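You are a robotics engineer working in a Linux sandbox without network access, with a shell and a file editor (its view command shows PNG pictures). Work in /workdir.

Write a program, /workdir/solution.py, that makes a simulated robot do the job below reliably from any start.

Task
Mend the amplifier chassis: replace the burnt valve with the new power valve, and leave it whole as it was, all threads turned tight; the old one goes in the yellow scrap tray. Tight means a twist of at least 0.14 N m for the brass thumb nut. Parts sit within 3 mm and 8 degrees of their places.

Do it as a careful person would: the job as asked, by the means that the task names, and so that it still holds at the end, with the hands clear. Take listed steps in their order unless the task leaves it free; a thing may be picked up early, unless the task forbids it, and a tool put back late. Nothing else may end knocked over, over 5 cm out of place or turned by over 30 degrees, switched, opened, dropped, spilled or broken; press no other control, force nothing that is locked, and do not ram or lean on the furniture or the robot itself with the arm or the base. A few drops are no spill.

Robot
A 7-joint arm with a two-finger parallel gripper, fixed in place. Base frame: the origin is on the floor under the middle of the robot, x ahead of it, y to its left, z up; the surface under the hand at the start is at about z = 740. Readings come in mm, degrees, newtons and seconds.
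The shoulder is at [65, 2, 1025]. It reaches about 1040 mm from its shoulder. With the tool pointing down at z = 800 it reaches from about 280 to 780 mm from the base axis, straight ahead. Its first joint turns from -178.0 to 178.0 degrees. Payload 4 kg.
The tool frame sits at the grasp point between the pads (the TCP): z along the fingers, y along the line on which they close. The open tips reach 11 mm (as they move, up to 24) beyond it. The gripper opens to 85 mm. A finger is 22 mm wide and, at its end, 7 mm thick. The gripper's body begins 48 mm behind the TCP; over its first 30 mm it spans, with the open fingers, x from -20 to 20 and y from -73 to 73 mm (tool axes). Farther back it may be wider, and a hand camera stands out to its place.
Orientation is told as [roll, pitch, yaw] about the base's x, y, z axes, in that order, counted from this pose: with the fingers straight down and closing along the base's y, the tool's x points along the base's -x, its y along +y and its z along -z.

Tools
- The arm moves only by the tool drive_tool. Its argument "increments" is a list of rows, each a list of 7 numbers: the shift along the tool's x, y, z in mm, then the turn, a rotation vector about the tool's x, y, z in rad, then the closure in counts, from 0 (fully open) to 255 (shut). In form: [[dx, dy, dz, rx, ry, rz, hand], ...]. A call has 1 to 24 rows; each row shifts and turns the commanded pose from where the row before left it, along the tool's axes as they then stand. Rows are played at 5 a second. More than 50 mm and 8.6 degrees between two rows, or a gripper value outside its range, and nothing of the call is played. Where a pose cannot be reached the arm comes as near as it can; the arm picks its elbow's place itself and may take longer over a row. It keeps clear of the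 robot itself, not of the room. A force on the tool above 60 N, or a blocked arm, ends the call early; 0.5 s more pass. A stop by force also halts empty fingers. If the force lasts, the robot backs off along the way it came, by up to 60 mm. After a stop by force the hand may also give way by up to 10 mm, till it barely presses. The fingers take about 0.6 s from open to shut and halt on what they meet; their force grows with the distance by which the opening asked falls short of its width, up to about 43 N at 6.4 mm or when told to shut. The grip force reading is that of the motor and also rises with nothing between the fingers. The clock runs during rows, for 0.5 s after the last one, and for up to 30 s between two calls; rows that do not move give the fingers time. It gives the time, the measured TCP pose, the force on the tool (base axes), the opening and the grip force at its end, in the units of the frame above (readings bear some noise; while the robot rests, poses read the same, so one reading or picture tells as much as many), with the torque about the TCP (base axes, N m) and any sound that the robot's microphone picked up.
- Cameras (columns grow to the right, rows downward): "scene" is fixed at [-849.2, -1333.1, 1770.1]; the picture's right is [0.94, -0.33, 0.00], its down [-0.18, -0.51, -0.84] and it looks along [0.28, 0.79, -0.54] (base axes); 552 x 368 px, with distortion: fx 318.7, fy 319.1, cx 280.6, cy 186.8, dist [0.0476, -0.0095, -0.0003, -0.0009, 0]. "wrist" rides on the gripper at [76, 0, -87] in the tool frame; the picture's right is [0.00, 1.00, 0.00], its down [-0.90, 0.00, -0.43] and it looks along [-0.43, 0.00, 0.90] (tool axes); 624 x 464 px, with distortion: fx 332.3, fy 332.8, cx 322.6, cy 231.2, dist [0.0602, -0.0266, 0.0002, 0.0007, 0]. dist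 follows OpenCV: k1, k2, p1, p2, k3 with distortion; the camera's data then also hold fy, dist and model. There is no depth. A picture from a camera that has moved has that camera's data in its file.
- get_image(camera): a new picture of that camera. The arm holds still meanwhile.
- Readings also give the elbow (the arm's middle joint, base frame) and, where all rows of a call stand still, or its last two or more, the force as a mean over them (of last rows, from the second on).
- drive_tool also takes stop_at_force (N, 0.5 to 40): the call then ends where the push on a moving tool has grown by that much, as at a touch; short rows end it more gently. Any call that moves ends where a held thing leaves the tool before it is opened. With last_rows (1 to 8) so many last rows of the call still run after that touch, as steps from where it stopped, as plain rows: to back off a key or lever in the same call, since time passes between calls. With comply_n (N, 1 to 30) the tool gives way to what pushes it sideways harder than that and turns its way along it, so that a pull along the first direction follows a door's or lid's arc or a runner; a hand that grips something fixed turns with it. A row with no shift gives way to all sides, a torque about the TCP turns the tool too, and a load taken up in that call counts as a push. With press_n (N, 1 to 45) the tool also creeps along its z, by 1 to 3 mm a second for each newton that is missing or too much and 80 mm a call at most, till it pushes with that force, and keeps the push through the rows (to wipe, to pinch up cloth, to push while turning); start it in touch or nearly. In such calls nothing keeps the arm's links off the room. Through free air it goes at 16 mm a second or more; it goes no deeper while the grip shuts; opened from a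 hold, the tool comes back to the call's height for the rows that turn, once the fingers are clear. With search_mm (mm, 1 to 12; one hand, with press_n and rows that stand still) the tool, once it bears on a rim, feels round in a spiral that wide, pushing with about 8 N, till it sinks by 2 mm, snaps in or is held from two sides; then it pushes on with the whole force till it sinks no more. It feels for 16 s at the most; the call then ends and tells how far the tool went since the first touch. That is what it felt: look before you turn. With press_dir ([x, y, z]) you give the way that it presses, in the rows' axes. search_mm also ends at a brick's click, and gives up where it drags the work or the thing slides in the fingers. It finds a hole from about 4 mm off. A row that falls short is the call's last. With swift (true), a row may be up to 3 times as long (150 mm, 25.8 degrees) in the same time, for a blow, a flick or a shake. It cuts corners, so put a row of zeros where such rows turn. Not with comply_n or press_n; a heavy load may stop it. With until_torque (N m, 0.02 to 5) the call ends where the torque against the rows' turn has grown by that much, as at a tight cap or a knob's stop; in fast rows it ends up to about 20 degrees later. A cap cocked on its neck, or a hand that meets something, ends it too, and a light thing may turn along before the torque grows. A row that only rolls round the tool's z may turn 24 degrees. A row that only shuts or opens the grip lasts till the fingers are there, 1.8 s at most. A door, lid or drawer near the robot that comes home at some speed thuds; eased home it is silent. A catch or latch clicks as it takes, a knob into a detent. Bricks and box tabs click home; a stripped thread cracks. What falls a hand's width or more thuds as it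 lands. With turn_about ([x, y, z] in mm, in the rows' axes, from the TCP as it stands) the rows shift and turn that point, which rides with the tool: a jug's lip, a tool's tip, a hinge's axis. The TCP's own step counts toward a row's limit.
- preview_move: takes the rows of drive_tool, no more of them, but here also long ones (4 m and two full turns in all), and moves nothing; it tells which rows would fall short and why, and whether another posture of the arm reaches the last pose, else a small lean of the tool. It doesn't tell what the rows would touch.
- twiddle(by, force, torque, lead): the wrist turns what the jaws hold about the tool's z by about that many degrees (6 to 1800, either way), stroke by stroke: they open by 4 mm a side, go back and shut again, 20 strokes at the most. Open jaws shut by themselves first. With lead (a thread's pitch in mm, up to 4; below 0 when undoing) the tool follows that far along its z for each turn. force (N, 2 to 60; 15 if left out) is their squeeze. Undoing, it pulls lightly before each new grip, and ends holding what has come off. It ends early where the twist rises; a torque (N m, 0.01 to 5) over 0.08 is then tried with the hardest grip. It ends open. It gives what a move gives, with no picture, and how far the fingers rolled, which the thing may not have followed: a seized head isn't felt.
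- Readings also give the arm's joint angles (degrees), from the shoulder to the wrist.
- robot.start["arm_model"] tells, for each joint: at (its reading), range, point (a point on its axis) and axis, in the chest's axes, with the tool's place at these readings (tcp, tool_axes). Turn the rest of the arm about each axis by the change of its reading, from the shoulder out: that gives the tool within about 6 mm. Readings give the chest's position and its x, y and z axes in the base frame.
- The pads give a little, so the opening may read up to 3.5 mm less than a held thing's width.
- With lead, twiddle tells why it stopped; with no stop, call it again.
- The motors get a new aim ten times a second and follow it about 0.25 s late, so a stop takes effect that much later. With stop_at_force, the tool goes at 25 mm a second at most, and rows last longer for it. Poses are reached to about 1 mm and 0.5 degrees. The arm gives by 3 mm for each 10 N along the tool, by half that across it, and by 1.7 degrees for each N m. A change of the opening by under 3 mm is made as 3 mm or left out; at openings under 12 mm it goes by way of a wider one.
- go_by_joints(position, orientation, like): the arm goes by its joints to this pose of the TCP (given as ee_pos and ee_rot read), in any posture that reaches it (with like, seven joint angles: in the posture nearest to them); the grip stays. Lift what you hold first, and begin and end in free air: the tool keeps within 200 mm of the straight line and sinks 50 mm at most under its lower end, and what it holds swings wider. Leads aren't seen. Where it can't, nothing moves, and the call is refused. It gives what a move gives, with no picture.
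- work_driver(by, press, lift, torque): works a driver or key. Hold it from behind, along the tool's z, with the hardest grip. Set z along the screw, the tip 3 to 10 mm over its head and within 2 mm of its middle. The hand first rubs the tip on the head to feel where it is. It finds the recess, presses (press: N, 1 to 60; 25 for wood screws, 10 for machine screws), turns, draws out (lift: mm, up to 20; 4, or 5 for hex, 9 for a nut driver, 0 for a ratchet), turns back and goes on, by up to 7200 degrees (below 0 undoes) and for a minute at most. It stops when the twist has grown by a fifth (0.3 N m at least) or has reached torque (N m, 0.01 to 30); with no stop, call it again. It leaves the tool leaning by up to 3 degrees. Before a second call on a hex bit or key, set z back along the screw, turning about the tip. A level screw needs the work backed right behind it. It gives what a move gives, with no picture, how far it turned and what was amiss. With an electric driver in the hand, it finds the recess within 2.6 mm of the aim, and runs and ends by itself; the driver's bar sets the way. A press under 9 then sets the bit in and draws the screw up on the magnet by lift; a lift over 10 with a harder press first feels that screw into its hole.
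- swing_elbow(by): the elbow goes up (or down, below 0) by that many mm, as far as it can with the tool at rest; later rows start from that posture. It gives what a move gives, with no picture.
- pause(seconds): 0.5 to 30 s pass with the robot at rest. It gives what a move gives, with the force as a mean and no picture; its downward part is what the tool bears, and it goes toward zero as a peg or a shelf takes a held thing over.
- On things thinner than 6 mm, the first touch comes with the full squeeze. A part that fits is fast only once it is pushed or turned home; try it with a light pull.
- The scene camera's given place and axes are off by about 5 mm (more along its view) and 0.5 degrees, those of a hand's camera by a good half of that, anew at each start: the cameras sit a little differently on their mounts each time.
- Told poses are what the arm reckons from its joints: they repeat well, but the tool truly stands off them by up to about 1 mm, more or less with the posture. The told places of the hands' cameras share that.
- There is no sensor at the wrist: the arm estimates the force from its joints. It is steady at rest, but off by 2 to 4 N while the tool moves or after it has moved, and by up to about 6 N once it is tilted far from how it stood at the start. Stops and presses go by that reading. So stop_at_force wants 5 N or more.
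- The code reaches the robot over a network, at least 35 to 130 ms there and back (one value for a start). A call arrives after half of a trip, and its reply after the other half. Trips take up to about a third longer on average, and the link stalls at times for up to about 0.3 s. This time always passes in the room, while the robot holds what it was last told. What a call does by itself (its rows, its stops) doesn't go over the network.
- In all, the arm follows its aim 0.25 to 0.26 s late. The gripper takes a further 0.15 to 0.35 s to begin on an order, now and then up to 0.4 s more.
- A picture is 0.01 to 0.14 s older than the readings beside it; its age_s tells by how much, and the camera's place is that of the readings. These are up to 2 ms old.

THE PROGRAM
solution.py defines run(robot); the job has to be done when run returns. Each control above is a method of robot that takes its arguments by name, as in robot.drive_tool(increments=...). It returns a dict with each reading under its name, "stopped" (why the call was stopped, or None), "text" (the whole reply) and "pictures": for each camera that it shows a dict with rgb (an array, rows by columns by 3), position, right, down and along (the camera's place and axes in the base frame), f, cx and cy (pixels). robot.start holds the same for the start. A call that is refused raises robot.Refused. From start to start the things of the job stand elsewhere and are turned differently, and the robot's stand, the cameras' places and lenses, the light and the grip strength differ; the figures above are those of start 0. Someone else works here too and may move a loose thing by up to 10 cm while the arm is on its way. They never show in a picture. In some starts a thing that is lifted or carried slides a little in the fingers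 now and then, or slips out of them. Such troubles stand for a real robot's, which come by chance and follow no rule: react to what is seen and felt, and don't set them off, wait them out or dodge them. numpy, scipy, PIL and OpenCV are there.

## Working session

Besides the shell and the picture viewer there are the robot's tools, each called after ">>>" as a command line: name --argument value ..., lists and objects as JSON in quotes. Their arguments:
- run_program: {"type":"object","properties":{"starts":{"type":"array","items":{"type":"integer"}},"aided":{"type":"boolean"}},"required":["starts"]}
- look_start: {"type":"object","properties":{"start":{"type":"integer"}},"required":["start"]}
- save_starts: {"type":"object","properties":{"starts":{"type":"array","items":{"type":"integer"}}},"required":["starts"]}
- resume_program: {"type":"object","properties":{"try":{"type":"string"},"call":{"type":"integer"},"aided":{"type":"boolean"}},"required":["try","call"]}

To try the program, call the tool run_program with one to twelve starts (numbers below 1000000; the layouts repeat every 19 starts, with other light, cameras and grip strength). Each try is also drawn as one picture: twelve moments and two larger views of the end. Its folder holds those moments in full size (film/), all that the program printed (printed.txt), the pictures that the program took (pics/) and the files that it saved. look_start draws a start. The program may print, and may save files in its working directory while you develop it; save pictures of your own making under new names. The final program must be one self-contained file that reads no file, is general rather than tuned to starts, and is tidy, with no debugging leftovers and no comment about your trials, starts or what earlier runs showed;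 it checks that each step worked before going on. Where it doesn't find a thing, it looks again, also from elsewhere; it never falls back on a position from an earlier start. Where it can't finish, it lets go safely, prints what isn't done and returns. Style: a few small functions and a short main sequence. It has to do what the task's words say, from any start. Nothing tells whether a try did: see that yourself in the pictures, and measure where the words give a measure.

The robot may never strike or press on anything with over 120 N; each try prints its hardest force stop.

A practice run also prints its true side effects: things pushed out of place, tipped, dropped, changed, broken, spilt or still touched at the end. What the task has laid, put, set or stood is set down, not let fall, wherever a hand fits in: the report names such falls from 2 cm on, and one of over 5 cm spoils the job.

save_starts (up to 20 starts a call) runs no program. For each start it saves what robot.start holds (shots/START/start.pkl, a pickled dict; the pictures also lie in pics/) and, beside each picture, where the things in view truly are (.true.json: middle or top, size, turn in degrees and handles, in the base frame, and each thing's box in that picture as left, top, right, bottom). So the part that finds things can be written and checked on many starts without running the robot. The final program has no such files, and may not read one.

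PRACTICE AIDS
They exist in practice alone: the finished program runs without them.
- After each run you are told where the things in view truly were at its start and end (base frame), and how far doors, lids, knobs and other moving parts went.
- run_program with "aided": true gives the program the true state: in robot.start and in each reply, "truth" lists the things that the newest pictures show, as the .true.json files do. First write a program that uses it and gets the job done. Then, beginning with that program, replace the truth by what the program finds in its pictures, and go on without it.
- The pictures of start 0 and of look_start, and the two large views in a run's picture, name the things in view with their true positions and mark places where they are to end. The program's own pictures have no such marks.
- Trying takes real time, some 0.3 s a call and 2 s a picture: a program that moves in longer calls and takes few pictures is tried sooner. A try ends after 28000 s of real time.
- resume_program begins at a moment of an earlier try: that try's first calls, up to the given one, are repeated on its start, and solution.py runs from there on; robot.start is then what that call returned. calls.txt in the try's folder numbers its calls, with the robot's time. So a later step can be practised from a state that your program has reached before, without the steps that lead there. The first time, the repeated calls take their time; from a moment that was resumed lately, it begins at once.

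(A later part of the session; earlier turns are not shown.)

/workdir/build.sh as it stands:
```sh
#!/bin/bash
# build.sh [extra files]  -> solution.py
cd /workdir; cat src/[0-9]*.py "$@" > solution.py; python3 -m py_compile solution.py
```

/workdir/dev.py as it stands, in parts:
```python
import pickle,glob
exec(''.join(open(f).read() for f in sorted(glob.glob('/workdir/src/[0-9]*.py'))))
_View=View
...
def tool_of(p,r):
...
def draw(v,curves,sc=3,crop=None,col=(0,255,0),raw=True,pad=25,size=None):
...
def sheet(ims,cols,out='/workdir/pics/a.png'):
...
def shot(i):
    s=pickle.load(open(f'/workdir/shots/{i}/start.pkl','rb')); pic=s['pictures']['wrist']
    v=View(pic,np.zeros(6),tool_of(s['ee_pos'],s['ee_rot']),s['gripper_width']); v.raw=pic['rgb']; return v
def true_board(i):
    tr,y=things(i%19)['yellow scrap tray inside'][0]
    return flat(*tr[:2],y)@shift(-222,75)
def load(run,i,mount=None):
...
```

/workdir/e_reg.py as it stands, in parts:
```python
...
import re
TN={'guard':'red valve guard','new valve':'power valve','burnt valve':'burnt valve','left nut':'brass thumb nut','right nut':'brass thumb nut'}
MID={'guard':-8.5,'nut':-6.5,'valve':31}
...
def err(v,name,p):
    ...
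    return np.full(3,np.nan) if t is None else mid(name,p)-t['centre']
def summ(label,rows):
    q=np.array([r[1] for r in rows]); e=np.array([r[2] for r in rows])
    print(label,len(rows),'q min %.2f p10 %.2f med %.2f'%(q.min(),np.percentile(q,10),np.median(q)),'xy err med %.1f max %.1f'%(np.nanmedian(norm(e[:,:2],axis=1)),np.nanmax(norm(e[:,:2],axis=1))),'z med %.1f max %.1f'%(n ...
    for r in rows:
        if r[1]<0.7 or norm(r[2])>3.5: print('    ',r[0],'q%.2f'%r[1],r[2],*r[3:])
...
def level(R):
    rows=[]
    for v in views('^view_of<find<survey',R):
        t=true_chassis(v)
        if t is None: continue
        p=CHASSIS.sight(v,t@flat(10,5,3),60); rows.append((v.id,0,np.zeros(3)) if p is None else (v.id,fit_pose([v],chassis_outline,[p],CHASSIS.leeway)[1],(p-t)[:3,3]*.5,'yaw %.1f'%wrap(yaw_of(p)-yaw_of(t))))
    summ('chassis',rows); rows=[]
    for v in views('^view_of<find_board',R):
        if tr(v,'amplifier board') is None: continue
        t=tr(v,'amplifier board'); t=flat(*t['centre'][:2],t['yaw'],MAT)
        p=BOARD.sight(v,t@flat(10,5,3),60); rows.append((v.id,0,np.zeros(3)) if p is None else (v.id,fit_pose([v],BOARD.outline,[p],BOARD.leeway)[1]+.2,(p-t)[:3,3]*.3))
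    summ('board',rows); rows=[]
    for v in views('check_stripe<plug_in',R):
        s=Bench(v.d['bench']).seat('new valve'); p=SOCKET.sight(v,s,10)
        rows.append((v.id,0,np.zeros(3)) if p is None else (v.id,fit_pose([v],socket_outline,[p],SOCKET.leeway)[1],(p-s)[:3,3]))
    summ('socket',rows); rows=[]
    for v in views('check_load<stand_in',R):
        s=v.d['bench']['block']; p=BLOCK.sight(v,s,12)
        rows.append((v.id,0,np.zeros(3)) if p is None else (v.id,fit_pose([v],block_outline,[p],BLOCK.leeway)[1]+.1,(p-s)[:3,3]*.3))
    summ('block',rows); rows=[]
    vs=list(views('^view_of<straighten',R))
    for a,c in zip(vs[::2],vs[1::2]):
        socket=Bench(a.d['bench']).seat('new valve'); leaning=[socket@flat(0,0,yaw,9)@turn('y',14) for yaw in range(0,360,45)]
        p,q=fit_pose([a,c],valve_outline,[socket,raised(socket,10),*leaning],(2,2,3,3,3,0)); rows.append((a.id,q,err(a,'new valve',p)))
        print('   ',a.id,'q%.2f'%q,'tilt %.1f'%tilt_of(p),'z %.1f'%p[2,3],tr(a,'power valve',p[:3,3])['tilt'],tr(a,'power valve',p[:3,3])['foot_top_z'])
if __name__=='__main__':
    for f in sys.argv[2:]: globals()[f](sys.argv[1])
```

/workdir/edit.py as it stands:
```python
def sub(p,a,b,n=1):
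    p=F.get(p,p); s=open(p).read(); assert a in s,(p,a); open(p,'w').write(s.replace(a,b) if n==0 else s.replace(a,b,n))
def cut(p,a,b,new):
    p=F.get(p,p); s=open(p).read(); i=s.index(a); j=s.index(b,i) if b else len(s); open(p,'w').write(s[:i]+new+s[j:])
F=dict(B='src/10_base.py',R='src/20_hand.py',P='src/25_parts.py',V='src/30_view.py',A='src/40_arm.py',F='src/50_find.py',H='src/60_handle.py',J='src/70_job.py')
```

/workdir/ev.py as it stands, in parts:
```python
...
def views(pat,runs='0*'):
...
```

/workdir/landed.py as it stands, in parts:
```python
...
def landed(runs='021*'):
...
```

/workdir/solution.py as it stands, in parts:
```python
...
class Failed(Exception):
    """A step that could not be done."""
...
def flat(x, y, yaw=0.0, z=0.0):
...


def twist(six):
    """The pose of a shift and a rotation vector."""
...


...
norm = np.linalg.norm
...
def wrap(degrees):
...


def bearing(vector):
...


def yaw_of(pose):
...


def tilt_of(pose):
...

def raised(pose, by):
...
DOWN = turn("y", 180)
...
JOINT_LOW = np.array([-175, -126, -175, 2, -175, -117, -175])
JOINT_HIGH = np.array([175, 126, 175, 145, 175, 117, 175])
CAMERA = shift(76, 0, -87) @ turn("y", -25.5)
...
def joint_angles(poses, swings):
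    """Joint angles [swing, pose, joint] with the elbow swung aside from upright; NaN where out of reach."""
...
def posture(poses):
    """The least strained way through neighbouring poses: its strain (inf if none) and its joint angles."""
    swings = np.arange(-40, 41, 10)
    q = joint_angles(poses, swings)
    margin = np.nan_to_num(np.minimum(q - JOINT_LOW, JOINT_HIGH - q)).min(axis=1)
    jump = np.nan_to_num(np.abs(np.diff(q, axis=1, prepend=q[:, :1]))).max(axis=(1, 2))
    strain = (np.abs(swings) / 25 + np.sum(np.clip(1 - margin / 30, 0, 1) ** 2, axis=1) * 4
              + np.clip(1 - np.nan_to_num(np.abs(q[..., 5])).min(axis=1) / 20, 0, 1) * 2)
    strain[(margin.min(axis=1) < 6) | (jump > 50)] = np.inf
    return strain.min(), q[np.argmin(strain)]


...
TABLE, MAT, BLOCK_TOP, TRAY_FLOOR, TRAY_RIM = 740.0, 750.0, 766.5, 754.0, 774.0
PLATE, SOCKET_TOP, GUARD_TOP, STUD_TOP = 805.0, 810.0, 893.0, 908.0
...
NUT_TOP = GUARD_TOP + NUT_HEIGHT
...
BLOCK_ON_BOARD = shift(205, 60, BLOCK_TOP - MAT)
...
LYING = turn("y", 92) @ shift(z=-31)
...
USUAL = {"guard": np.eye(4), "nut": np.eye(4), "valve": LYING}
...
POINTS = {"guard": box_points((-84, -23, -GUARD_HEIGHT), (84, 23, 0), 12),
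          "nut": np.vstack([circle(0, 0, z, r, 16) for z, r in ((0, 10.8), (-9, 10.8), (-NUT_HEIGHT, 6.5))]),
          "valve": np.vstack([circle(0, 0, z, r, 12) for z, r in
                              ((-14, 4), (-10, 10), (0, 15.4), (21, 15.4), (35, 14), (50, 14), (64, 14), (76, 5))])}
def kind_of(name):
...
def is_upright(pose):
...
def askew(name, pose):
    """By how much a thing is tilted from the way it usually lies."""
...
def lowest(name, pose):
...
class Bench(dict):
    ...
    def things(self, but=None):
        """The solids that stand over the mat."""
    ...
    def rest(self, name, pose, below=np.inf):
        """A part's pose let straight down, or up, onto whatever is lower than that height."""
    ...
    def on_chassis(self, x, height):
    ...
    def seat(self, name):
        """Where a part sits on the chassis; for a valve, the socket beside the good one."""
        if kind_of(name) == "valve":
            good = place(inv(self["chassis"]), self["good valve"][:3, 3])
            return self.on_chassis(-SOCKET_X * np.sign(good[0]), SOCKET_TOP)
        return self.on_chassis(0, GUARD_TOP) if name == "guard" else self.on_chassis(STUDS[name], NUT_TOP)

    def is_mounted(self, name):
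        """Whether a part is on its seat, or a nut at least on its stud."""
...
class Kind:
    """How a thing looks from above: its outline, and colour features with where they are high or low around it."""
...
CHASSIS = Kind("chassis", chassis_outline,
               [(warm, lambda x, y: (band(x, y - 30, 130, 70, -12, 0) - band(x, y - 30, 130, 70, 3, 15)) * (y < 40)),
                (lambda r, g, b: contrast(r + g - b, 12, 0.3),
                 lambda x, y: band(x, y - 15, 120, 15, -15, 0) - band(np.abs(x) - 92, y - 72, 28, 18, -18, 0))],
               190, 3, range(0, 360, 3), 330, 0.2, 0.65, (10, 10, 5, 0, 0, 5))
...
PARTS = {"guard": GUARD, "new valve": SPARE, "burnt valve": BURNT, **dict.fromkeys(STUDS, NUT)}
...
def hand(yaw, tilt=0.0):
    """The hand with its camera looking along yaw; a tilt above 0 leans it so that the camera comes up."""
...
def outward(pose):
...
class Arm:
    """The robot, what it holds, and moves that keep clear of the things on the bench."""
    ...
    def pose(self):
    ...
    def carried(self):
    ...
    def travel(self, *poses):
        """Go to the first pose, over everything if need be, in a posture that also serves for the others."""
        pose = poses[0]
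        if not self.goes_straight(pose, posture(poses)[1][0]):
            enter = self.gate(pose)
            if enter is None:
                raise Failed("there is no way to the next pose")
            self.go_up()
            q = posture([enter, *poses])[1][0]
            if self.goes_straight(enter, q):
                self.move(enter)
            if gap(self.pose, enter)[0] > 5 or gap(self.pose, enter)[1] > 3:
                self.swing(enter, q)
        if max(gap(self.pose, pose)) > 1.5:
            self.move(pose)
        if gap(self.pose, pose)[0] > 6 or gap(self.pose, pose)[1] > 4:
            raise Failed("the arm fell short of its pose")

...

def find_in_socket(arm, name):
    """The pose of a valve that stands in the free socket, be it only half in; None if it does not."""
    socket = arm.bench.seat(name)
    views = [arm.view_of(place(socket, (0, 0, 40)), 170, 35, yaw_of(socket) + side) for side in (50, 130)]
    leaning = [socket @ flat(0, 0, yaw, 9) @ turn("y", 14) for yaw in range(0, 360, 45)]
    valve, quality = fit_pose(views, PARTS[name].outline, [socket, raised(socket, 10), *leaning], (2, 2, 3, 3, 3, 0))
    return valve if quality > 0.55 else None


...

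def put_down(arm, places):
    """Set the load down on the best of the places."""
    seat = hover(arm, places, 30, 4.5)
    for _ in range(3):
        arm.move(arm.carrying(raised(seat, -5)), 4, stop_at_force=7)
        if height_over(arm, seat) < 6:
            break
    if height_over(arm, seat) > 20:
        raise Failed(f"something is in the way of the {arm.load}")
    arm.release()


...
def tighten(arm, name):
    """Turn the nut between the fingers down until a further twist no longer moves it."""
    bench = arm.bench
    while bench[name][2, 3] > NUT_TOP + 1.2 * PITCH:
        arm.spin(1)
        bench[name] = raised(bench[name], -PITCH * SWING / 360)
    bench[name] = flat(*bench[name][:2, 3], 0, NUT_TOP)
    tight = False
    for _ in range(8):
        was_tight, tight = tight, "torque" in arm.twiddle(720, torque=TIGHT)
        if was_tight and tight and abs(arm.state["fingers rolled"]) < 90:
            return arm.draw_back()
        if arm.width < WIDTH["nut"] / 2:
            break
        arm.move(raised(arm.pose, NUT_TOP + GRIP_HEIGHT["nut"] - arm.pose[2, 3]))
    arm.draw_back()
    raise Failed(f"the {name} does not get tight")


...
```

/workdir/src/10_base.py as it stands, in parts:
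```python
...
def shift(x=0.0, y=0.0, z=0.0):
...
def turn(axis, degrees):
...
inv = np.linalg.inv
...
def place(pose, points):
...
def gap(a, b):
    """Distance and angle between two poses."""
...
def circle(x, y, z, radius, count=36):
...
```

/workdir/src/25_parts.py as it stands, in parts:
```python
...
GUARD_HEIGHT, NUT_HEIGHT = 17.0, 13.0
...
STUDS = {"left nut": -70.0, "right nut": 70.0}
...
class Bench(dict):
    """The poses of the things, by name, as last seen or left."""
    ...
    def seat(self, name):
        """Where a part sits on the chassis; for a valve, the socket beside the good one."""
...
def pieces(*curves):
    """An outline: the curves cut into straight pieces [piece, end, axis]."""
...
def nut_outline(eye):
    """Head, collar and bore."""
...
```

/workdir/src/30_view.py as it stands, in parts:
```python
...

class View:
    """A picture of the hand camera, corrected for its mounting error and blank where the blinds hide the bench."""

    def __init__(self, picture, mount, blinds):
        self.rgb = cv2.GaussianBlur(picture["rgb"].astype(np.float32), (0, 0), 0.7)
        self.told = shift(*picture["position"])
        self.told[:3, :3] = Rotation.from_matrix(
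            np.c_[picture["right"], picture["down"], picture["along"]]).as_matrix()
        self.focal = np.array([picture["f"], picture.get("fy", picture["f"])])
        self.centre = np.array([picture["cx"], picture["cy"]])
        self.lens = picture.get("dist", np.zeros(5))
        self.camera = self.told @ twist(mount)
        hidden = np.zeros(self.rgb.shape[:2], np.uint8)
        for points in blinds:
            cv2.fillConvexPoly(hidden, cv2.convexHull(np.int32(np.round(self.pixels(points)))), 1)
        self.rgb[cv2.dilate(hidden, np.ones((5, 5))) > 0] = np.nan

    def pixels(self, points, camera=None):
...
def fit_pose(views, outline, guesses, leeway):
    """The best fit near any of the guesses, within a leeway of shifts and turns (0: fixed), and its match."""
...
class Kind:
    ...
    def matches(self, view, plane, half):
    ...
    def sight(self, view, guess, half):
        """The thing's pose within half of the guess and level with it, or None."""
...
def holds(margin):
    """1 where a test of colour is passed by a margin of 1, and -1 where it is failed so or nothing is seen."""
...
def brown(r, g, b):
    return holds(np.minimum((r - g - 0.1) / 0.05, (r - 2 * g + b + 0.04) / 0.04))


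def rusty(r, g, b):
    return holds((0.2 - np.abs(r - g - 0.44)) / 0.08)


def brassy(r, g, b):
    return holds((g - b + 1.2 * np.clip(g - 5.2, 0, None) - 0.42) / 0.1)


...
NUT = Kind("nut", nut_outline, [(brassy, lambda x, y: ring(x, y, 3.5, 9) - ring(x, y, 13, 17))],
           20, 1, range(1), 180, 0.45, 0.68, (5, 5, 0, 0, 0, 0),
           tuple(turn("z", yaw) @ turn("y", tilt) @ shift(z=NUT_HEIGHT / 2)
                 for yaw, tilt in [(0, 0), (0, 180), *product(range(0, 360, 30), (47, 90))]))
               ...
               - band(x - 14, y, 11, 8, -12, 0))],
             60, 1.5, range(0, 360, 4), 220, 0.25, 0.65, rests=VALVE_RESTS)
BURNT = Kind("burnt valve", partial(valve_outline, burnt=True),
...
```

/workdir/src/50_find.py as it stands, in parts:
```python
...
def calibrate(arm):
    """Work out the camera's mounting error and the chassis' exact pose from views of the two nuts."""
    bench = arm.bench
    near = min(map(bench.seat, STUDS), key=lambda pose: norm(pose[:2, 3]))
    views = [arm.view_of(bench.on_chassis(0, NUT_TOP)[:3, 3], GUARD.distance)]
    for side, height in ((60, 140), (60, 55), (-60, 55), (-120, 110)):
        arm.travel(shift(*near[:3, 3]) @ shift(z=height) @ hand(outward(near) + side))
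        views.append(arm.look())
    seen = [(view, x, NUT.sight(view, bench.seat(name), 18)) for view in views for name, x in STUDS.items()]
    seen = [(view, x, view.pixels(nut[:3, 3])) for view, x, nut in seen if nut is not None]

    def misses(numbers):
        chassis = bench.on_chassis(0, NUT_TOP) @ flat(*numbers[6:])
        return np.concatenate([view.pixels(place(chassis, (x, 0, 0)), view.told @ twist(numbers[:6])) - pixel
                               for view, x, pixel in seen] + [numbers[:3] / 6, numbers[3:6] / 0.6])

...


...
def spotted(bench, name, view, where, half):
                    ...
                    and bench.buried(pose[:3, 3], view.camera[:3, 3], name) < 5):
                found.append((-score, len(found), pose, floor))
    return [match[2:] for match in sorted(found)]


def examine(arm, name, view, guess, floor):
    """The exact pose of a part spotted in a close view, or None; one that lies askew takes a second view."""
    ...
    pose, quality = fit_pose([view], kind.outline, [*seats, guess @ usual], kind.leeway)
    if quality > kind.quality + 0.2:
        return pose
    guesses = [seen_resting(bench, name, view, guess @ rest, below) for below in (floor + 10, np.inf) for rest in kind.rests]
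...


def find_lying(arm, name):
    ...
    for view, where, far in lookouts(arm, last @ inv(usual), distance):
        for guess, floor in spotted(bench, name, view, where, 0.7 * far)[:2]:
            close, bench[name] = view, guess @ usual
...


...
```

```bash
cd /workdir && cat > p2.py <<'E'
from edit import *
sub('V','''class View:''','''def balanced(rgb):
    """A picture without its colour cast, as judged from what is nearly grey in it."""
    tints = (rgb + 8) / (rgb[..., 1:2] + 8)
    grey = np.vstack([tints[np.abs(tints - 1).max(axis=2) < 0.14], (1, 1, 1)])
    return np.float32((rgb + 8) / np.median(grey, axis=0) - 8)


class View:''')
sub('V','''self.rgb = cv2.GaussianBlur(picture["rgb"].astype(np.float32), (0, 0), 0.7)''','''self.rgb = balanced(cv2.GaussianBlur(picture["rgb"].astype(np.float32), (0, 0), 0.7))''')
sub('V','''holds(np.minimum((r - g - 0.1) / 0.05, (r - 2 * g + b + 0.04) / 0.04))''','''holds(np.minimum((0.13 - np.abs(r - g - 0.2)) / 0.05, (r - 2 * g + b + 0.04) / 0.04))''')
sub('V',"(0.2 - np.abs(r - g - 0.44)) / 0.08","(0.2 - np.abs(r - g - 0.42)) / 0.08")
sub('V',"np.clip(g - 5.2, 0, None) - 0.42)","np.clip(g - 5.2, 0, None) - 0.4)")
sub('V',"60, 1.5, range(0, 360, 4), 220, 0.25, 0.65","60, 1.5, range(0, 360, 4), 220, 0.35, 0.65")
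sub('F','''                found.append((-score, len(found), pose, floor))''','''                found.append((gap(pose, where)[0] / 1000 - score, len(found), pose, floor))''')
sub('F','''0.7 * far)[:2]:''','''0.7 * far)[:3]:''')
sub('F','''def examine(arm, name''','''def shows_collar(view, nut):
    """Whether a nut seen from above lies on its head."""
    return fit_pose([view], lambda eye: pieces(circle(0, 0, 0, 6.5, 20)), [nut], (0.3, 0.3, 0, 0, 0, 0))[1] > 0.6


def examine(arm, name''')
sub('F','''    if quality > kind.quality + 0.2:
''','''    if quality > kind.quality + 0.17 and not (kind is NUT and shows_collar(view, pose)):
''')
sub('F','''    seen = [(view, x, NUT.sight(view, bench.seat(name), 18)) for view in views for name, x in STUDS.items()]
    seen = [(view, x, view.pixels(nut[:3, 3])) for view, x, nut in seen if nut is not None]
''','''    seen = []
    for view, (name, x) in product(views, STUDS.items()):
        guesses = [pose for _, pose in NUT.matches(view, bench.seat(name), 18)] + [bench.seat(name)]
        nut, quality = fit_pose([view], nut_outline, guesses, NUT.leeway)
        if quality > NUT.quality:
            seen.append((view, x, view.pixels(nut[:3, 3])))
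''')
E
python3 p2.py; cat > t46.py <<'E'
from e_reg import *
import dev
from landed import landed
for run in sorted(glob.glob('runs/02*')):
    vs=list(views('calibrate',run[5:]))[:5]; b=Bench(vs[0].d['bench'])
    class A:
        bench=b; it=iter(vs)
        def view_of(s,*a): return next(s.it)
        def look(s): return next(s.it)
        def travel(s,*a): pass
    a=A(); N=[]; ls=least_squares
    def spy(f,*x,**k): r=ls(f,*x,**k); N.append((len(r.fun)-6)//2); N.append(np.abs(r.fun[:-6]).max().round(1)); return r
    dev.least_squares=spy; calibrate(a); dev.least_squares=ls
    nxt=load(run[5:],int(vs[-1].id[-3:])+1).camera; m=pickle.load(open(f'{run}/v{int(vs[-1].id[-3:])+1:03d}.pkl','rb'))['mount']
    print(run[9:],N[0],N[1],'dmount',np.abs(a.mount-m)[:3].max().round(2),np.abs(a.mount-m)[3:].max().round(2),end=' | ')
print()
for name,c,tilt,yaw,vs in landed():
    if 'nut' in name and c[2]>700 and tilt in(0,180):
        p,q=fit_pose([vs[1]],nut_outline,[shift(*c)@shift(z=6.5)],NUT.leeway)
        print(int(tilt),'%.2f'%fit_pose([vs[1]], lambda eye: pieces(circle(0, 0, 0, 6.5, 20)), [p], (0.3, 0.3, 0, 0, 0, 0))[1],end=' | ')
E
(OMP_NUM_THREADS=1 python3 e_land.py 'nut|valve' 2>&1 | grep -v Warn | sed 's/np.float64//g' > o1.txt &  OMP_NUM_THREADS=1 python3 t46.py 2>&1 | grep -v Warn > o2.txt; wait); cut -c1-130 o1.txt; cat o2.txt
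```

```text
126:16 left  z900 t0 far262 rank 0/4 dz6 | floor 893 q[(0.96), 0] t0 err [ 0.9  0.1 -0.5] 1s
126:21 right z756 t0 far403 rank 0/9 dz7 | floor 750 q[(1.0), 0] t0 err [0.  0.6 0.5] 1s
126:26 right z760 t90 far412 rank 0/9 dz3 | floor 750 q[(0.44), (0.92)] t90 err [0.4 0.8 0.8] 2s
133:12 left  z812 t0 far351 rank 0/7 dz6 | floor 805 q[(0.94), 0] t0 err [ 0.2  1.3 -0.5] 0s
133:17 right z756 t0 far407 rank 0/9 dz7 | floor 750 q[(0.96), 0] t0 err [0.7 0.9 0.5] 1s
133:33 new v z765 t92 far411 rank 1/8 dz0 | floor 750 q[(0.92)] t92 err [0.3 1.5 0.1] 12s
134:14 left  z750 t90 far481 rank 0/2 dz3 | close: none 1s
134:19 right z900 t0 far269 rank 0/9 dz6 | floor 893 q[(0.96), 0] t0 err [ 1.5 -0.1 -0.5] 1s
134:31 burnt z821 t92 far355 rank 0/6 dz-1 | floor 805 q[(0.9)] t92 err [ 2.5 -0.2 -0.9] 11s
135:12 left  z868 t0 far298 rank 0/6 dz8 | floor 893 q[(0.96), 0] t0 err [0.5 1.8 1.5] 0s
136:16 right z756 t0 far403 rank 0/11 dz7 | floor 750 q[(0.96), 0] t0 err [-0.7 -0.   0.5] 1s
136:26 burnt z823 t95 far345 rank 0/7 dz-3 | floor 805 q[(0.85)] t92 err [-1.6 -0.5 -2.9] 11s
136:39 new v z812 t0 far351 rank None/4 | close: none 12s
137:12 left  z756 t0 far410 rank 0/5 dz7 | floor 750 q[(0.96), 0] t0 err [-1.3 -0.2  0.5] 0s
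137:17 left  z756 t0 far412 rank 0/7 dz7 | floor 750 q[(0.94), 0] t0 err [-1.1 -0.4  0.5] 0s
137:23 right z756 t0 far409 rank 0/13 dz7 | floor 750 q[(0.98), 0] t0 err [-1.1 -0.7  0.5] 0s
137:28 right z812 t0 far352 rank 0/9 dz6 | floor 805 q[(1.0), 0] t0 err [-1.2 -0.3 -0.5] 0s
137:37 burnt z765 t92 far415 rank 0/7 dz0 | floor 750 q[(0.88)] t92 err [-1.4  0.6  0.1] 13s
137:42 new v z854 t16 far314 rank 7/18 dz-34 | floor 805 q[(0.53), (0.53)] None 13s
138:16 left  z756 t0 far413 rank 0/5 dz7 | floor 750 q[(0.96), 0] t0 err [-1.4  0.6  0.5] 1s
138:22 right z903 t37 far271 rank 0/5 dz3 | floor 893 q[(0.62), (0.92)] t35 err [-1.6  1.  -0.9] 2s
138:30 burnt z762 t105 far416 rank 0/3 dz2 | floor 750 q[(0.6), (0.87)] t105 err [-0.6  1.5 -0. ] 11s
139:14 left  z812 t180 far351 rank 0/7 dz6 | floor 805 q[(0.96), (0.95), (0.76)] t0 err [ 0.6  0.2 -6. ] 10s
139:19 right z759 t47 far408 rank 0/9 dz4 | floor 750 q[(0.77), (0.96)] t48 err [ 0.1 -0.9  0.6] 1s
139:43 new v z777 t114 far391 rank 0/1 dz-12 | floor 750 q[(0.5), (0.85)] t115 err [-0.7 -1.5 -0.5] 16s
141:16 right z756 t0 far402 rank 0/14 dz7 | floor 750 q[(1.0), 0] t0 err [ 1.6 -0.2  0.5] 1s
141:21 right z816 t90 far347 rank 0/10 dz2 | floor 805 q[(0.59), (0.94)] t90 err [ 1.9  0.3 -0.2] 1s
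141:29 burnt z784 t128 far383 rank 0/8 dz-19 | floor 750 q[(0.62), (0.86)] t129 err [ 2.2 -1.  -1.9] 12s
142:14 left  z815 t47 far349 rank 0/13 dz3 | floor 805 q[(0.65), (0.57)] None 15s
142:19 right z749 t47 far518 rank 0/11 dz14 | floor 750 q[(0.6), (0.9)] t48 err [0.1 0.3 0.6] 1s
144:14 left  z756 t0 far407 rank 0/8 dz7 | floor 750 q[(0.96), 0] t0 err [ 0.4 -3.1  0.5] 0s
144:23 right z756 t0 far408 rank 0/10 dz7 | floor 750 q[(0.98), (0.05)] t0 err [-0.8 -2.7  0.5] 0s
144:28 right z906 t0 far258 rank 0/8 dz0 | floor 893 q[(1.0), (0.05)] t0 err [ 0.9 -2.9 -6.5] 0s
144:39 burnt z821 t95 far360 rank 0/12 dz-1 | floor 805 q[(0.82)] t92 err [ 0.6 -2.5 -1. ] 10s
146:14 left  z900 t0 far265 rank 0/1 dz6 | floor 893 q[(0.9), (0.1)] t0 err [-0.2  0.3 -0.5] 0s
146:19 right z760 t90 far406 rank 0/14 dz3 | floor 750 q[(0.59), (0.96)] t90 err [0.5 0.4 0.8] 1s
start116 8 0.6 dmount 0.15 0.04 | start118 9 0.4 dmount 0.15 0.05 | start119 10 0.4 dmount 0.36 0.09 | start121 9 0.5 dmount 0.33 0.07 | start123 8 0.2 dmount 0.17 0.05 | start124 9 0.5 dmount 0.37 0.07 | start125 8 0.3 dmount 0.16 0.04 | start126 9 0.3 dmount 0.16 0.04 | start128 8 0.3 dmount 0.44 0.1 | start129 9 0.5 dmount 0.13 0.04 | start130 10 0.4 dmount 0.44 0.12 | start132 9 0.5 dmount 0.49 0.09 | start126 9 0.2 dmount 0.07 0.02 | start133 8 0.2 dmount 0.16 0.01 | start134 8 0.4 dmount 0.84 0.14 | start135 8 0.3 dmount 0.28 0.03 | start136 9 0.6 dmount 0.42 0.08 | start137 9 0.4 dmount 0.5 0.1 | start138 9 1.2 dmount 0.36 0.11 | start139 9 0.6 dmount 0.38 0.06 | start141 10 0.7 dmount 0.12 0.07 | start142 9 2.8 dmount 2.24 0.74 | start144 9 0.4 dmount 0.13 0.04 | start146 8 0.6 dmount 0.75 0.15 | 
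0 0.00 | 0 0.00 | 0 0.00 | 0 0.00 | 0 0.00 | 0 0.00 | 0 0.00 | 0 0.00 | 0 0.00 | 0 0.00 | 0 0.00 | 0 0.00 | 180 0.95 | 0 0.00 | 0 0.05 | 0 0.05 | 0 0.05 | 0 0.10 | 
```

```bash
cd /workdir && cat > t49.py <<'E'
from e_reg import *
ims=[]
for v in list(views('calibrate','021_start142'))[:5]:
    b=Bench(v.d['bench'])
    for n in STUDS:
        g=[p for _,p in NUT.matches(v,b.seat(n),18)]+[b.seat(n)]
        p,q=fit_pose([v],nut_outline,g,NUT.leeway); print(v.id,n,len(g),'%.2f'%q,err(v,n,p))
        if q>.5: ims.append(draw(v,[place(p,nut_outline(place(inv(p),v.camera[:3,3])).mean(1))],size=240))
v=load('021_start136',40); ims.append(cv2.resize(np.uint8(v.raw)[60:300,200:440,::-1],(240,240)))
sheet(ims,5)
E
python3 t49.py 2>/dev/null; grep LANDED runs/021_start136/log.txt | tail -1
```

```text
021_start142:003 left nut 2 0.96 [ 0.8   0.84 -0.5 ]
021_start142:003 right nut 1 0.89 [ 1.62  1.46 -0.5 ]
021_start142:004 left nut 2 0.97 [ 1.76 -2.19 -0.5 ]
021_start142:004 right nut 1 0.71 [-1.49  0.84 -0.5 ]
021_start142:005 left nut 2 0.96 [ 1.25 -2.02 -0.5 ]
021_start142:005 right nut 1 0.00 [125.31 -63.9   -0.5 ]
021_start142:006 left nut 2 0.97 [-1.09  0.15 -0.5 ]
021_start142:006 right nut 2 0.88 [ 0.74  0.53 -0.5 ]
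021_start142:007 left nut 2 0.97 [ 0.22  1.55 -0.5 ]
021_start142:007 right nut 2 1.00 [ 1.29  2.09 -0.5 ]
LANDED new valve chassis [211.  59.   7.] board [183.  36.  62.] tilt 0 z [767.0, 857.0] yaw 135.0 view 40
```

View /workdir/pics/a.png

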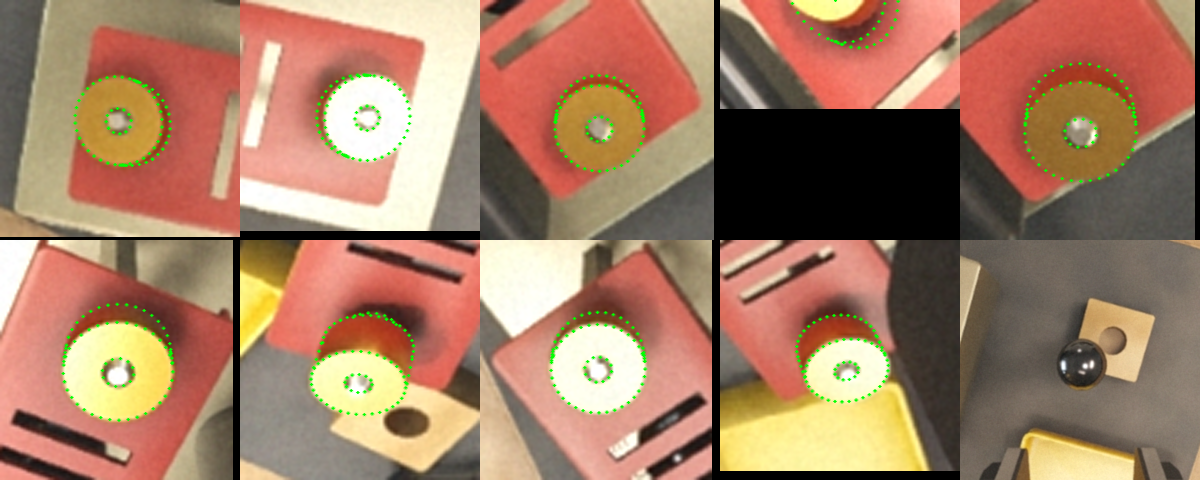

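```bash
cd /workdir && cat > p3.py <<'E'
from edit import *
sub('F',"        if quality > NUT.quality:\n            seen","        if quality > 0.8:\n            seen")
sub('F','''    if quality > kind.quality + 0.17 and not (kind is NUT and shows_collar(view, pose)):
        return pose
''','''    if quality > kind.quality + 0.17:
        return pose @ shift(z=-NUT_HEIGHT) @ turn("x", 180) if kind is NUT and shows_collar(view, pose) else pose
''')
s=open('e_reg.py').read()
s=s.replace("    summ('board',rows); rows=[]","    rows=[]")
s=s.replace("def summ(label,rows):\n","def summ(label,rows):\n    if not rows: return print(label,'no data')\n")
open('e_reg.py','w').write(s)
E
python3 p3.py; (OMP_NUM_THREADS=1 python3 e_reg.py '02*' level 2>&1 | grep -v Warn > o1.txt &  OMP_NUM_THREADS=1 python3 e_reg.py '020*' reach held 2>&1 | grep -v Warn > o2.txt; wait); cat o1.txt o2.txt | cut -c1-150
```

```text
chassis 24 q min 0.87 p10 0.91 med 0.94 xy err med 1.4 max 2.7 z med 0.0 max 0.0
socket 82 q min 0.97 p10 0.97 med 0.97 xy err med 0.8 max 1.8 z med 0.0 max 0.0
block 30 q min 0.00 p10 0.98 med 1.07 xy err med 0.4 max 1.9 z med 0.0 max 0.0
     020_start126:013 q0.00 [0. 0. 0.]
     020_start128:028 q0.65 [-0.18  1.82  0.  ]
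    020_start116:033 q0.85 tilt 1.0 z 814.7 2 [800.0, 891.0]
    020_start116:036 q0.85 tilt 0.7 z 810.2 0 [796.0, 886.0]
    020_start118:029 q0.90 tilt 2.0 z 810.8 3 [796.0, 888.0]
    020_start119:043 q0.72 tilt 0.5 z 809.8 3 [796.0, 887.0]
    020_start121:029 q0.91 tilt 0.4 z 810.8 1 [796.0, 886.0]
    020_start123:043 q0.86 tilt 0.2 z 809.8 1 [796.0, 887.0]
    020_start124:052 q0.91 tilt 1.4 z 815.1 2 [800.0, 891.0]
    020_start124:055 q0.86 tilt 0.7 z 810.7 0 [796.0, 886.0]
    020_start125:047 q0.82 tilt 1.0 z 810.8 1 [796.0, 886.0]
    020_start126:042 q0.84 tilt 0.3 z 810.9 0 [796.0, 886.0]
    020_start129:033 q0.90 tilt 1.0 z 810.6 1 [796.0, 886.0]
    020_start130:041 q0.84 tilt 0.9 z 810.1 0 [796.0, 886.0]
    020_start132:042 q0.83 tilt 1.0 z 810.7 0 [796.0, 886.0]
reach nut up 23 q min 0.84 p10 0.91 med 0.95 xy err med 1.2 max 2.6 z med -0.5 max 1.2
reach guard up 11 q min 0.85 p10 0.85 med 0.90 xy err med 1.2 max 2.1 z med -0.5 max 0.5
reach burnt valve up 11 q min 0.80 p10 0.82 med 0.85 xy err med 1.4 max 3.7 z med 0.0 max 0.0
     020_start132:029 q0.82 [ 3.67 -0.21  0.  ] moved 2.5
reach new valve up 21 q min 0.74 p10 0.81 med 0.88 xy err med 1.1 max 3.5 z med -0.5 max 0.5
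     020_start121:021 q0.93 [ 2.82 -2.12 -0.5 ] moved 0.6
reach guard 13 q min 0.38 p10 0.56 med 0.95 xy err med 1.5 max 52.6 z med -0.5 max 0.5
     020_start118:032 q0.38 [-52.6   -0.61  -0.5 ] moved 3.1
     020_start130:044 q0.52 [-11.13  13.01  -0.5 ] moved 2.8
reach nut 14 q min 0.89 p10 0.90 med 0.95 xy err med 1.2 max 2.0 z med 0.5 max 0.5
reach new valve 12 q min 0.67 p10 0.72 med 0.81 xy err med 1.3 max 3.1 z med 0.1 max 0.1
     020_start123:011 q0.67 [-0.12 -1.58  0.1 ] moved 1.0
held valve 139 q min 0.76 p10 0.85 med 0.91 xy err med 1.9 max 4.5 z med -0.8 max 3.1
     020_start118:027 q0.85 [ 0.24 -2.82 -2.39] moved [-0.03  0.04 -0.67] tilt 1.4
     020_start118:028 q0.87 [ 0.11 -2.39 -3.13] moved [ 0.62  1.62 -1.09] tilt 3.6
     020_start119:036 q0.90 [ 2.9  -0.23 -2.02] moved [ 1.37  0.47 -1.01] tilt 1.6
     020_start119:037 q0.94 [ 2.97  0.09 -2.04] moved [-0.62  0.21  0.3 ] tilt 1.1
     020_start123:013 q0.88 [ 2.77 -2.56 -1.53] moved [ 0.32 -0.73 -0.42] tilt 1.8
     020_start124:034 q0.93 [ 1.75  2.5  -2.14] moved [-0.84  0.41 -0.88] tilt 0.1
     020_start129:012 q0.81 [ 3.09  3.3  -1.79] moved [ 1.34  2.16 -2.39] tilt 2.8
held guard 9 q min 0.87 p10 0.91 med 0.95 xy err med 1.4 max 1.7 z med -0.1 max 0.7
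held nut 30 q min 0.90 p10 0.91 med 0.95 xy err med 1.1 max 2.0 z med -0.4 max 2.2
```

```bash
cd /workdir && cat > mock.py <<'E'
"""planning check without the simulator: mock.py LAYOUT[,stripe[,flip]] ..."""
import sys,time,json
from dev import *
exec(compile(''.join(open(f).read() for f in sorted(glob.glob('/workdir/src/[0-9]*.py'))),'solution.py','exec'))
W={}; OUT=[]
AX={1:-177,3:-5,6:120,8:-57,13:-1,16:5,17:-38}
def world(i,stripe=0,flipdome=0):
    t=things(i); b=true_board(i)
    if 'amplifier board' in t: c,y=t['amplifier board'][0]; b=flat(*c[:2],y)
    if i==6: b=flat(*place(flat(437,469,-47),(-200,-122,0))[:2],-47)
    b=raised(b,MAT); W.clear(); W['board']=b; W['block']=b@BLOCK_ON_BOARD
    c,y=t['red valve guard'][0]; W['chassis']=ch=flat(*c[:2],y,PLATE)
    c,y=t['yellow scrap tray inside'][0]; W['tray']=flat(*c[:2],y,770)
    c,y=t['spare'][0]
    W['new valve']=flat(*W['block'][:2,3],y,BLOCK_TOP) if c[2]>780 else flat(*c[:2],AX.get(i,y+85+190*flipdome),765.1)@LYING@turn('z',stripe)
    W['guard']=ch@shift(z=GUARD_TOP-PLATE); W['burnt valve']=ch@shift(28,0,5); W['good valve']=ch@shift(-28,0,5)
    for n,x in STUDS.items(): W[n]=ch@shift(x,0,NUT_TOP-PLATE)
class Robot:
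    class Refused(Exception): pass
    def __init__(s,i):
        st=pickle.load(open(f'shots/{i}/start.pkl','rb')); s.start=st; s.cmd=tool_of(st['ee_pos'],st['ee_rot']); s.w=85.3; s.q=np.array(st['joint angles']); s.t=0; s.n=0; s.shut=21
    def reply(s,stopped=None,**k):
        s.n+=1
        return dict(ee_pos=s.cmd[:3,3].tolist(),ee_rot=Rotation.from_matrix((s.cmd@DOWN)[:3,:3]).as_euler('xyz',degrees=True),gripper_width=s.w,stopped=stopped,text='snap',**{'joint angles':s.q,'fingers rolled':10},**k)
    def drive_tool(s,increments,stop_at_force=None,**o):
        assert len(increments)<=24; json.dumps([increments,o])
        for r in increments:
            assert norm(r[:3])<=50 and (np.degrees(norm(r[3:6]))<=8.6 or (norm(r[:5])<1e-9 and np.degrees(abs(r[5]))<=24)) and 0<=r[6]<=255,r
            new=s.cmd@twist(np.r_[r[:3],np.degrees(r[3:6])])
            qs=joint_angles([new],np.arange(-60,61,10))[:,0]; ok=np.all((qs>JOINT_LOW)&(qs<JOINT_HIGH),axis=1)
            if not ok.any(): print('   SHORT',new[:3,3],sys._getframe(2).f_code.co_name,sys._getframe(3).f_code.co_name); return s.reply('fell short')
            d=np.where(ok,np.abs(np.nan_to_num(qs)-s.q).max(1),1e9)
            if d.min()>60: print('   JUMP',s.q,qs[d.argmin()],sys._getframe(2).f_code.co_name,sys._getframe(3).f_code.co_name)
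            s.q=qs[d.argmin()]; s.cmd=new; s.t+=.2
            s.w=85.3*(1-r[6]/255) if r[6]<255 else s.shut
        s.t+=.5
        if stop_at_force==7 and ARM.load:
            s.cmd=raised(s.cmd,5 if sys._getframe(2).f_code.co_name=='put_down' else 3); return s.reply('touch')
        return s.reply()
    def go_by_joints(s,position,orientation,like):
        json.dumps([position,orientation,like])
        s.cmd=tool_of(position,orientation); s.t+=np.abs(s.q-like).max()/20+.5; s.q=np.array(like); return s.reply()
    def twiddle(s,by,**o):
        json.dumps([by,o]); s.t+=25; s.w=21 if by<0 else 31
        return s.reply('it has come off' if by<0 else 'the torque')
class V:
    def __init__(s,arm): s.camera=arm.pose@CAMERA
Arm.look=lambda self,past_load=False:V(self)
_hold,_rel,_reach,_lift=Arm.hold,Arm.release,reach_for,lift
HELD=[None]; DROP={}
def hold(self,name,pose):
    if self.load is None: HELD[0]=inv(self.pose)@(W[name] if 'valve' in name else pose)
    _hold(self,name,pose)
def settled(n,p):
    """how a part that is let go comes to rest"""
    k=kind_of(n)
    if k=='valve' and (is_upright(p) or p[2,3]>800): return p
    if k=='valve':
        a=bearing(p[:2,2]); c=place(p,(0,0,31)); q=flat(*c[:2],a,765.1+4*(norm(c[:2]-W['tray'][:2,3])<50))@LYING; roll=bearing((inv(q)@p)[:2,0]); return q@turn('z',roll)
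    if k=='nut':
        t=tilt_of(p); t=0 if t<36 else 47 if t<62 else 90 if t<142 else 180
        return ARM.bench.rest(n,shift(*place(p,(0,0,-6.5)))@turn('z',bearing(p[:2,2]) if t%180 else yaw_of(p))@turn('y',t)@shift(z=6.5),lowest(n,p)+5) if not ARM.bench.is_mounted(n) else p
    if ARM.bench.is_mounted(n): return p
    t=tilt_of(p); q=flat(*place(p,(0,0,-8.5))[:2],yaw_of(p),800)
    roll=0 if t<65 else 180 if t>120 else 90*np.sign(p[2,1])
    return ARM.bench.rest(n,q@turn('x',roll)@shift(z=8.5),755)
def rel(self):
    n=self.load; pose=self.pose@HELD[0]; tool=self.pose
    p=place(inv(W['board']),self.carried[:3,3]); OUT.append(f'put {n.split()[0]}({p[0]:.0f},{p[1]:.0f})t{180-tilt_of(tool):.0f}'+(f' askew{askew(n,pose):.0f}' if askew(n,pose)>8 and not is_upright(pose)|('valve' not in n) or 'valve' not in n and askew(n,pose)>8 else ''))
    _rel(self); W[n]=settled(n,pose)
def reach_for(arm,name,grasps):
    _reach(arm,name,grasps); g=inv(arm.bench[name])@arm.pose
    arm.robot.shut=np.ptp(place(inv(g),POINTS[kind_of(name)])[:,1])-1.5
    if 'valve' in name or askew(name,arm.bench[name])>5: OUT.append(f'take {name.split()[0]} lean{180-tilt_of(g):.0f} tilt{180-tilt_of(arm.pose):.0f} z{place(g,(0,0,15))[2]:.0f}')
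def lift(arm):
    _lift(arm); n=arm.load
    if n in DROP and DROP[n][0]==0:
        W[n]=DROP.pop(n)[1]; arm.load=None; arm.bench[n]=W[n]; OUT.append('DROP '+n); raise Failed('dropped')
    if n in DROP: DROP[n][0]-=1
Arm.hold,Arm.release=hold,rel
def find(arm,kind,guess):
    arm.view_of(guess[:3,3],kind.distance); return W[kind.name]
def find_lying(arm,name):
    p=W[name]; arm.view_of((p@inv(USUAL[kind_of(name)]))[:3,3],PARTS[name].distance)
    if askew(name,p)>5: arm.view_of(p[:3,3],PARTS[name].distance,30)
    if 'valve' in name: return p@turn('z',77)
    return p
def sight(view,name,pose):
    if name=='new valve' and is_upright(pose) and not is_upright(W[name]): raise Failed('x')
    return pose
def with_stripe(view,valve):
    v=ARM.pose@HELD[0] if ARM.load else W['new valve']
    return valve@turn('z',bearing((inv(valve)@v)[:2,0])) if abs(wrap(bearing(place(inv(v),view.camera[:3,3]))+90))<65 else None
Kind.search=lambda self,view,guess,half:iter([(1,guess)])
Kind.sight=lambda self,view,guess,half:guess
def fit_pose(views,outline,guesses,*a):
    if sys._getframe(1).f_code.co_name=='find_in_socket': n=sys._getframe(1).f_locals['name']; return W[n],1.*is_upright(W[n])
    return guesses[0],1
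def survey(arm):
    b=arm.bench; arm.view_of(W['board'][:3,3],560)
    for n in ('board','chassis'): b[n]=W[n]
    b['guard']=W['guard']; find(arm,CHASSIS,b['chassis'])
    near=min(map(b.seat,STUDS),key=lambda p:norm(p[:2,3]))
    for side,height in ((60,140),(60,55),(-60,55),(-120,110)): arm.travel(shift(*near[:3,3])@shift(z=height)@hand(outward(near)+side))
    b.update(W); b['new valve']=b['block']
def tell_valves_apart(arm): arm.view_of(arm.bench.on_chassis(0,GUARD_TOP)[:3,3],200)
_init=Arm.__init__
def init(self,*a):
    global ARM
    _init(self,*a); ARM=self
Arm.__init__=init
if __name__=='__main__':
  for a in sys.argv[1:]:
    i,stripe,fl=(list(map(int,a.split(',')))+[0,0])[:3]
    world(i,stripe,fl); r=Robot(i); OUT.clear(); t0=time.time()
    run(r)
    print(a,f'sim {r.t:.0f} calls {r.n} cpu {time.time()-t0:.0f}',' | '.join(OUT if len(OUT)<18 else OUT[:9]+OUT[-1:]),flush=True)
E
OMP_NUM_THREADS=1 timeout 550 python3 mock.py 0 1 2>&1 | tail -30
```

```text
The amplifier is mended.
0 sim 602 calls 205 cpu 65 put left(-40,110)t0 | put right(80,-70)t0 | put guard(60,50)t0 | take burnt lean45 tilt45 z52 | put burnt(249,-80)t35 askew12 | take new lean20 tilt20 z58 | put new(-107,-58)t20 | put guard(-130,-42)t0
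The amplifier is mended.
1 sim 661 calls 235 cpu 68 take new lean55 tilt39 z62 | put new(205,60)t55 | put left(-200,50)t0 | put right(-260,-90)t0 | put guard(-220,-30)t0 | take burnt lean45 tilt45 z52 | put burnt(239,-95)t25 askew22 | take new lean20 tilt20 z58 | put new(14,-59)t20 | put guard(-13,-51)t0
```

```bash
cd /workdir && grep -n -A16 "^def laid\|^def tray_places" src_v3/*.py | cut -d- -f3- | cut -c1-150; OMP_NUM_THREADS=1 python3 -m cProfile -s cumtime mock.py 1 2>&1 | grep -v "^$" | head -50 | cut -c1-140
```

```text
src_v3/60_handle.py:97:def laid(arm, spot):
    """The held valve's pose when it lies at a level pose with the hand on top of it."""
    return spot @ LYING @ turn("z", 180 - bearing(-inv(arm.held)[:2, 2]))


def free_spots(arm, kind):
    """Level poses (cost, pose) on the board where a thing of that kind lies free and can be taken again."""
    bench = arm.bench
    points, solids = place(LYING, POINTS[kind]) if kind == "valve" else POINTS[kind], bench.solids()[1:]
    grasp = LYING @ valve_grasp(50, -90, 45, 15) if kind == "valve" else shift(z=GRIP_HEIGHT[kind]) @ hand(0)
    for y, x, yaw in product(range(-110, 111, 20), range(-280, 281, 20), range(0, 360, 30)):
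        spot = flat(x, y, yaw, RESTING[kind])
        inside = np.min((305, 150) - np.abs(place(spot, points)[:, :2]))
        spot = bench["board"] @ spot
        room = min(inside, clearance(spot, points, solids)) if inside > 10 else 0
        if room > 10:
            cost = max(0, norm(spot[:2, 3] - SHOULDER[:2]) - 550) / 50 + (40 - room) / 10

src_v3/70_job.py:221:def tray_places(arm):
    """Poses (cost, pose) for the held valve on the tray's floor, level or with its dome a little raised."""
    tray = arm.bench["tray"]
    for yaw, slope in product(range(0, 360, 10), (0, 10, 20)):
        height = TRAY_FLOOR + RESTING["valve"] + 0.55 * slope
        pose = laid(arm, flat(*tray[:2, 3], yaw_of(tray) + yaw, height) @ turn("y", -slope))
        if clearance(pose, POINTS["valve"], tray_solids(tray)[1:]) > 4:
            yield slope / 5, pose


def is_scrapped(arm):
    """Look whether the burnt valve lies in the tray."""
    bench = arm.bench
    find_loose(arm, "burnt valve")
    ends = place(inv(bench["tray"]) @ bench["burnt valve"], [(0, 0, 0), (0, 0, 64)])
    return np.all(np.abs(ends[:, :2]) < (60, 45))

The amplifier is mended.
1 sim 661 calls 235 cpu 89 take new lean55 tilt39 z62 | put new(205,60)t55 | put left(-200,50)t0 | put right(-260,-90)t0 | put guard(-220,-3
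         43837137 function calls (43594008 primitive calls) in 90.101 seconds
   Ordered by: cumulative time
   ncalls  tottime  percall  cumtime  percall filename:lineno(function)
    517/1    0.050    0.000   90.156   90.156 {built-in method builtins.exec}
        1    0.006    0.006   90.155   90.155 mock.py:1(<module>)
        1    0.000    0.000   89.284   89.284 solution.py:1708(run)
       13    0.000    0.000   89.263    6.866 solution.py:1682(attempt)
    29624    9.009    0.000   54.796    0.002 solution.py:229(clearance)
        3    0.002    0.001   50.032   16.677 solution.py:1380(park)
      607    0.053    0.000   48.935    0.081 solution.py:1364(free_spots)
        2    0.000    0.000   48.874   24.437 solution.py:1620(remove_nut)
   664685    8.209    0.000   45.363    0.000 solution.py:224(distance)
     5163    0.078    0.000   41.202    0.008 solution.py:863(effort)
693914/485607    0.166    0.000   37.451    0.000 {built-in method builtins.min}
   664694   13.742    0.000   37.048    0.000 solution.py:220(aside)
     4884    0.017    0.000   34.944    0.007 {built-in method builtins.all}
    12904    0.022    0.000   31.960    0.002 solution.py:867(<genexpr>)
     3195    0.043    0.000   23.021    0.007 solution.py:1375(<genexpr>)
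    19787    1.075    0.000   22.975    0.001 solution.py:194(posture)
        2    0.000    0.000   21.590   10.795 solution.py:1461(ready_spare)
  2750110   21.455    0.000   21.455    0.000 {method 'reduce' of 'numpy.ufunc' objects}
    21139    1.950    0.000   20.366    0.001 solution.py:167(joint_angles)
       49    0.112    0.002   19.961    0.407 solution.py:869(choose)
       21    0.025    0.001   16.987    0.809 solution.py:940(view_of)
     3519    0.217    0.000   15.529    0.004 solution.py:1352(open_places)
   726408    0.379    0.000   13.644    0.000 {method 'max' of 'numpy.ndarray' objects}
   233662    4.666    0.000   13.443    0.000 numeric.py:1556(cross)
   726408    0.244    0.000   13.265    0.000 _methods.py:41(_amax)
       12    0.000    0.000   12.467    1.039 solution.py:1171(locate)
       15    0.000    0.000   11.948    0.797 solution.py:1452(put_by)
        1    0.001    0.001   11.947   11.947 solution.py:1434(stand_in_block)
   848333    3.719    0.000   11.093    0.000 _linalg.py:2623(norm)
701055/682558    0.313    0.000    9.450    0.000 {built-in method builtins.sorted}
     1584    0.046    0.000    9.381    0.006 solution.py:1440(<genexpr>)
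   700986    2.089    0.000    7.840    0.000 numeric.py:1482(moveaxis)
        9    0.001    0.000    7.117    0.791 mock.py:83(find_lying)
        2    0.000    0.000    6.021    3.010 solution.py:1542(scrap)
        6    0.000    0.000    5.075    0.846 solution.py:1393(lay_out)
  1401972    3.020    0.000    4.803    0.000 numeric.py:1420(normalize_axis_tuple)
        1    0.000    0.000    4.553    4.553 solution.py:1558(remove_burnt_valve)
        3    0.010    0.003    4.477    1.492 solution.py:1413(plugging_grasps)
        1    0.000    0.000    4.216    4.216 solution.py:1573(remove_guard)
       11    0.003    0.000    3.962    0.360 solution.py:1312(hover)
        1    0.000    0.000    3.858    3.858 solution.py:1502(fit_spare)
        3    0.000    0.000    3.747    1.249 solution.py:1151(find_in_block)
        9    0.000    0.000    3.378    0.375 mock.py:71(reach_for)
        9    0.001    0.000    3.376    0.375 solution.py:1260(reach_for)
     3960    0.006    0.000    3.348    0.001 solution.py:1419(<genexpr>)
```

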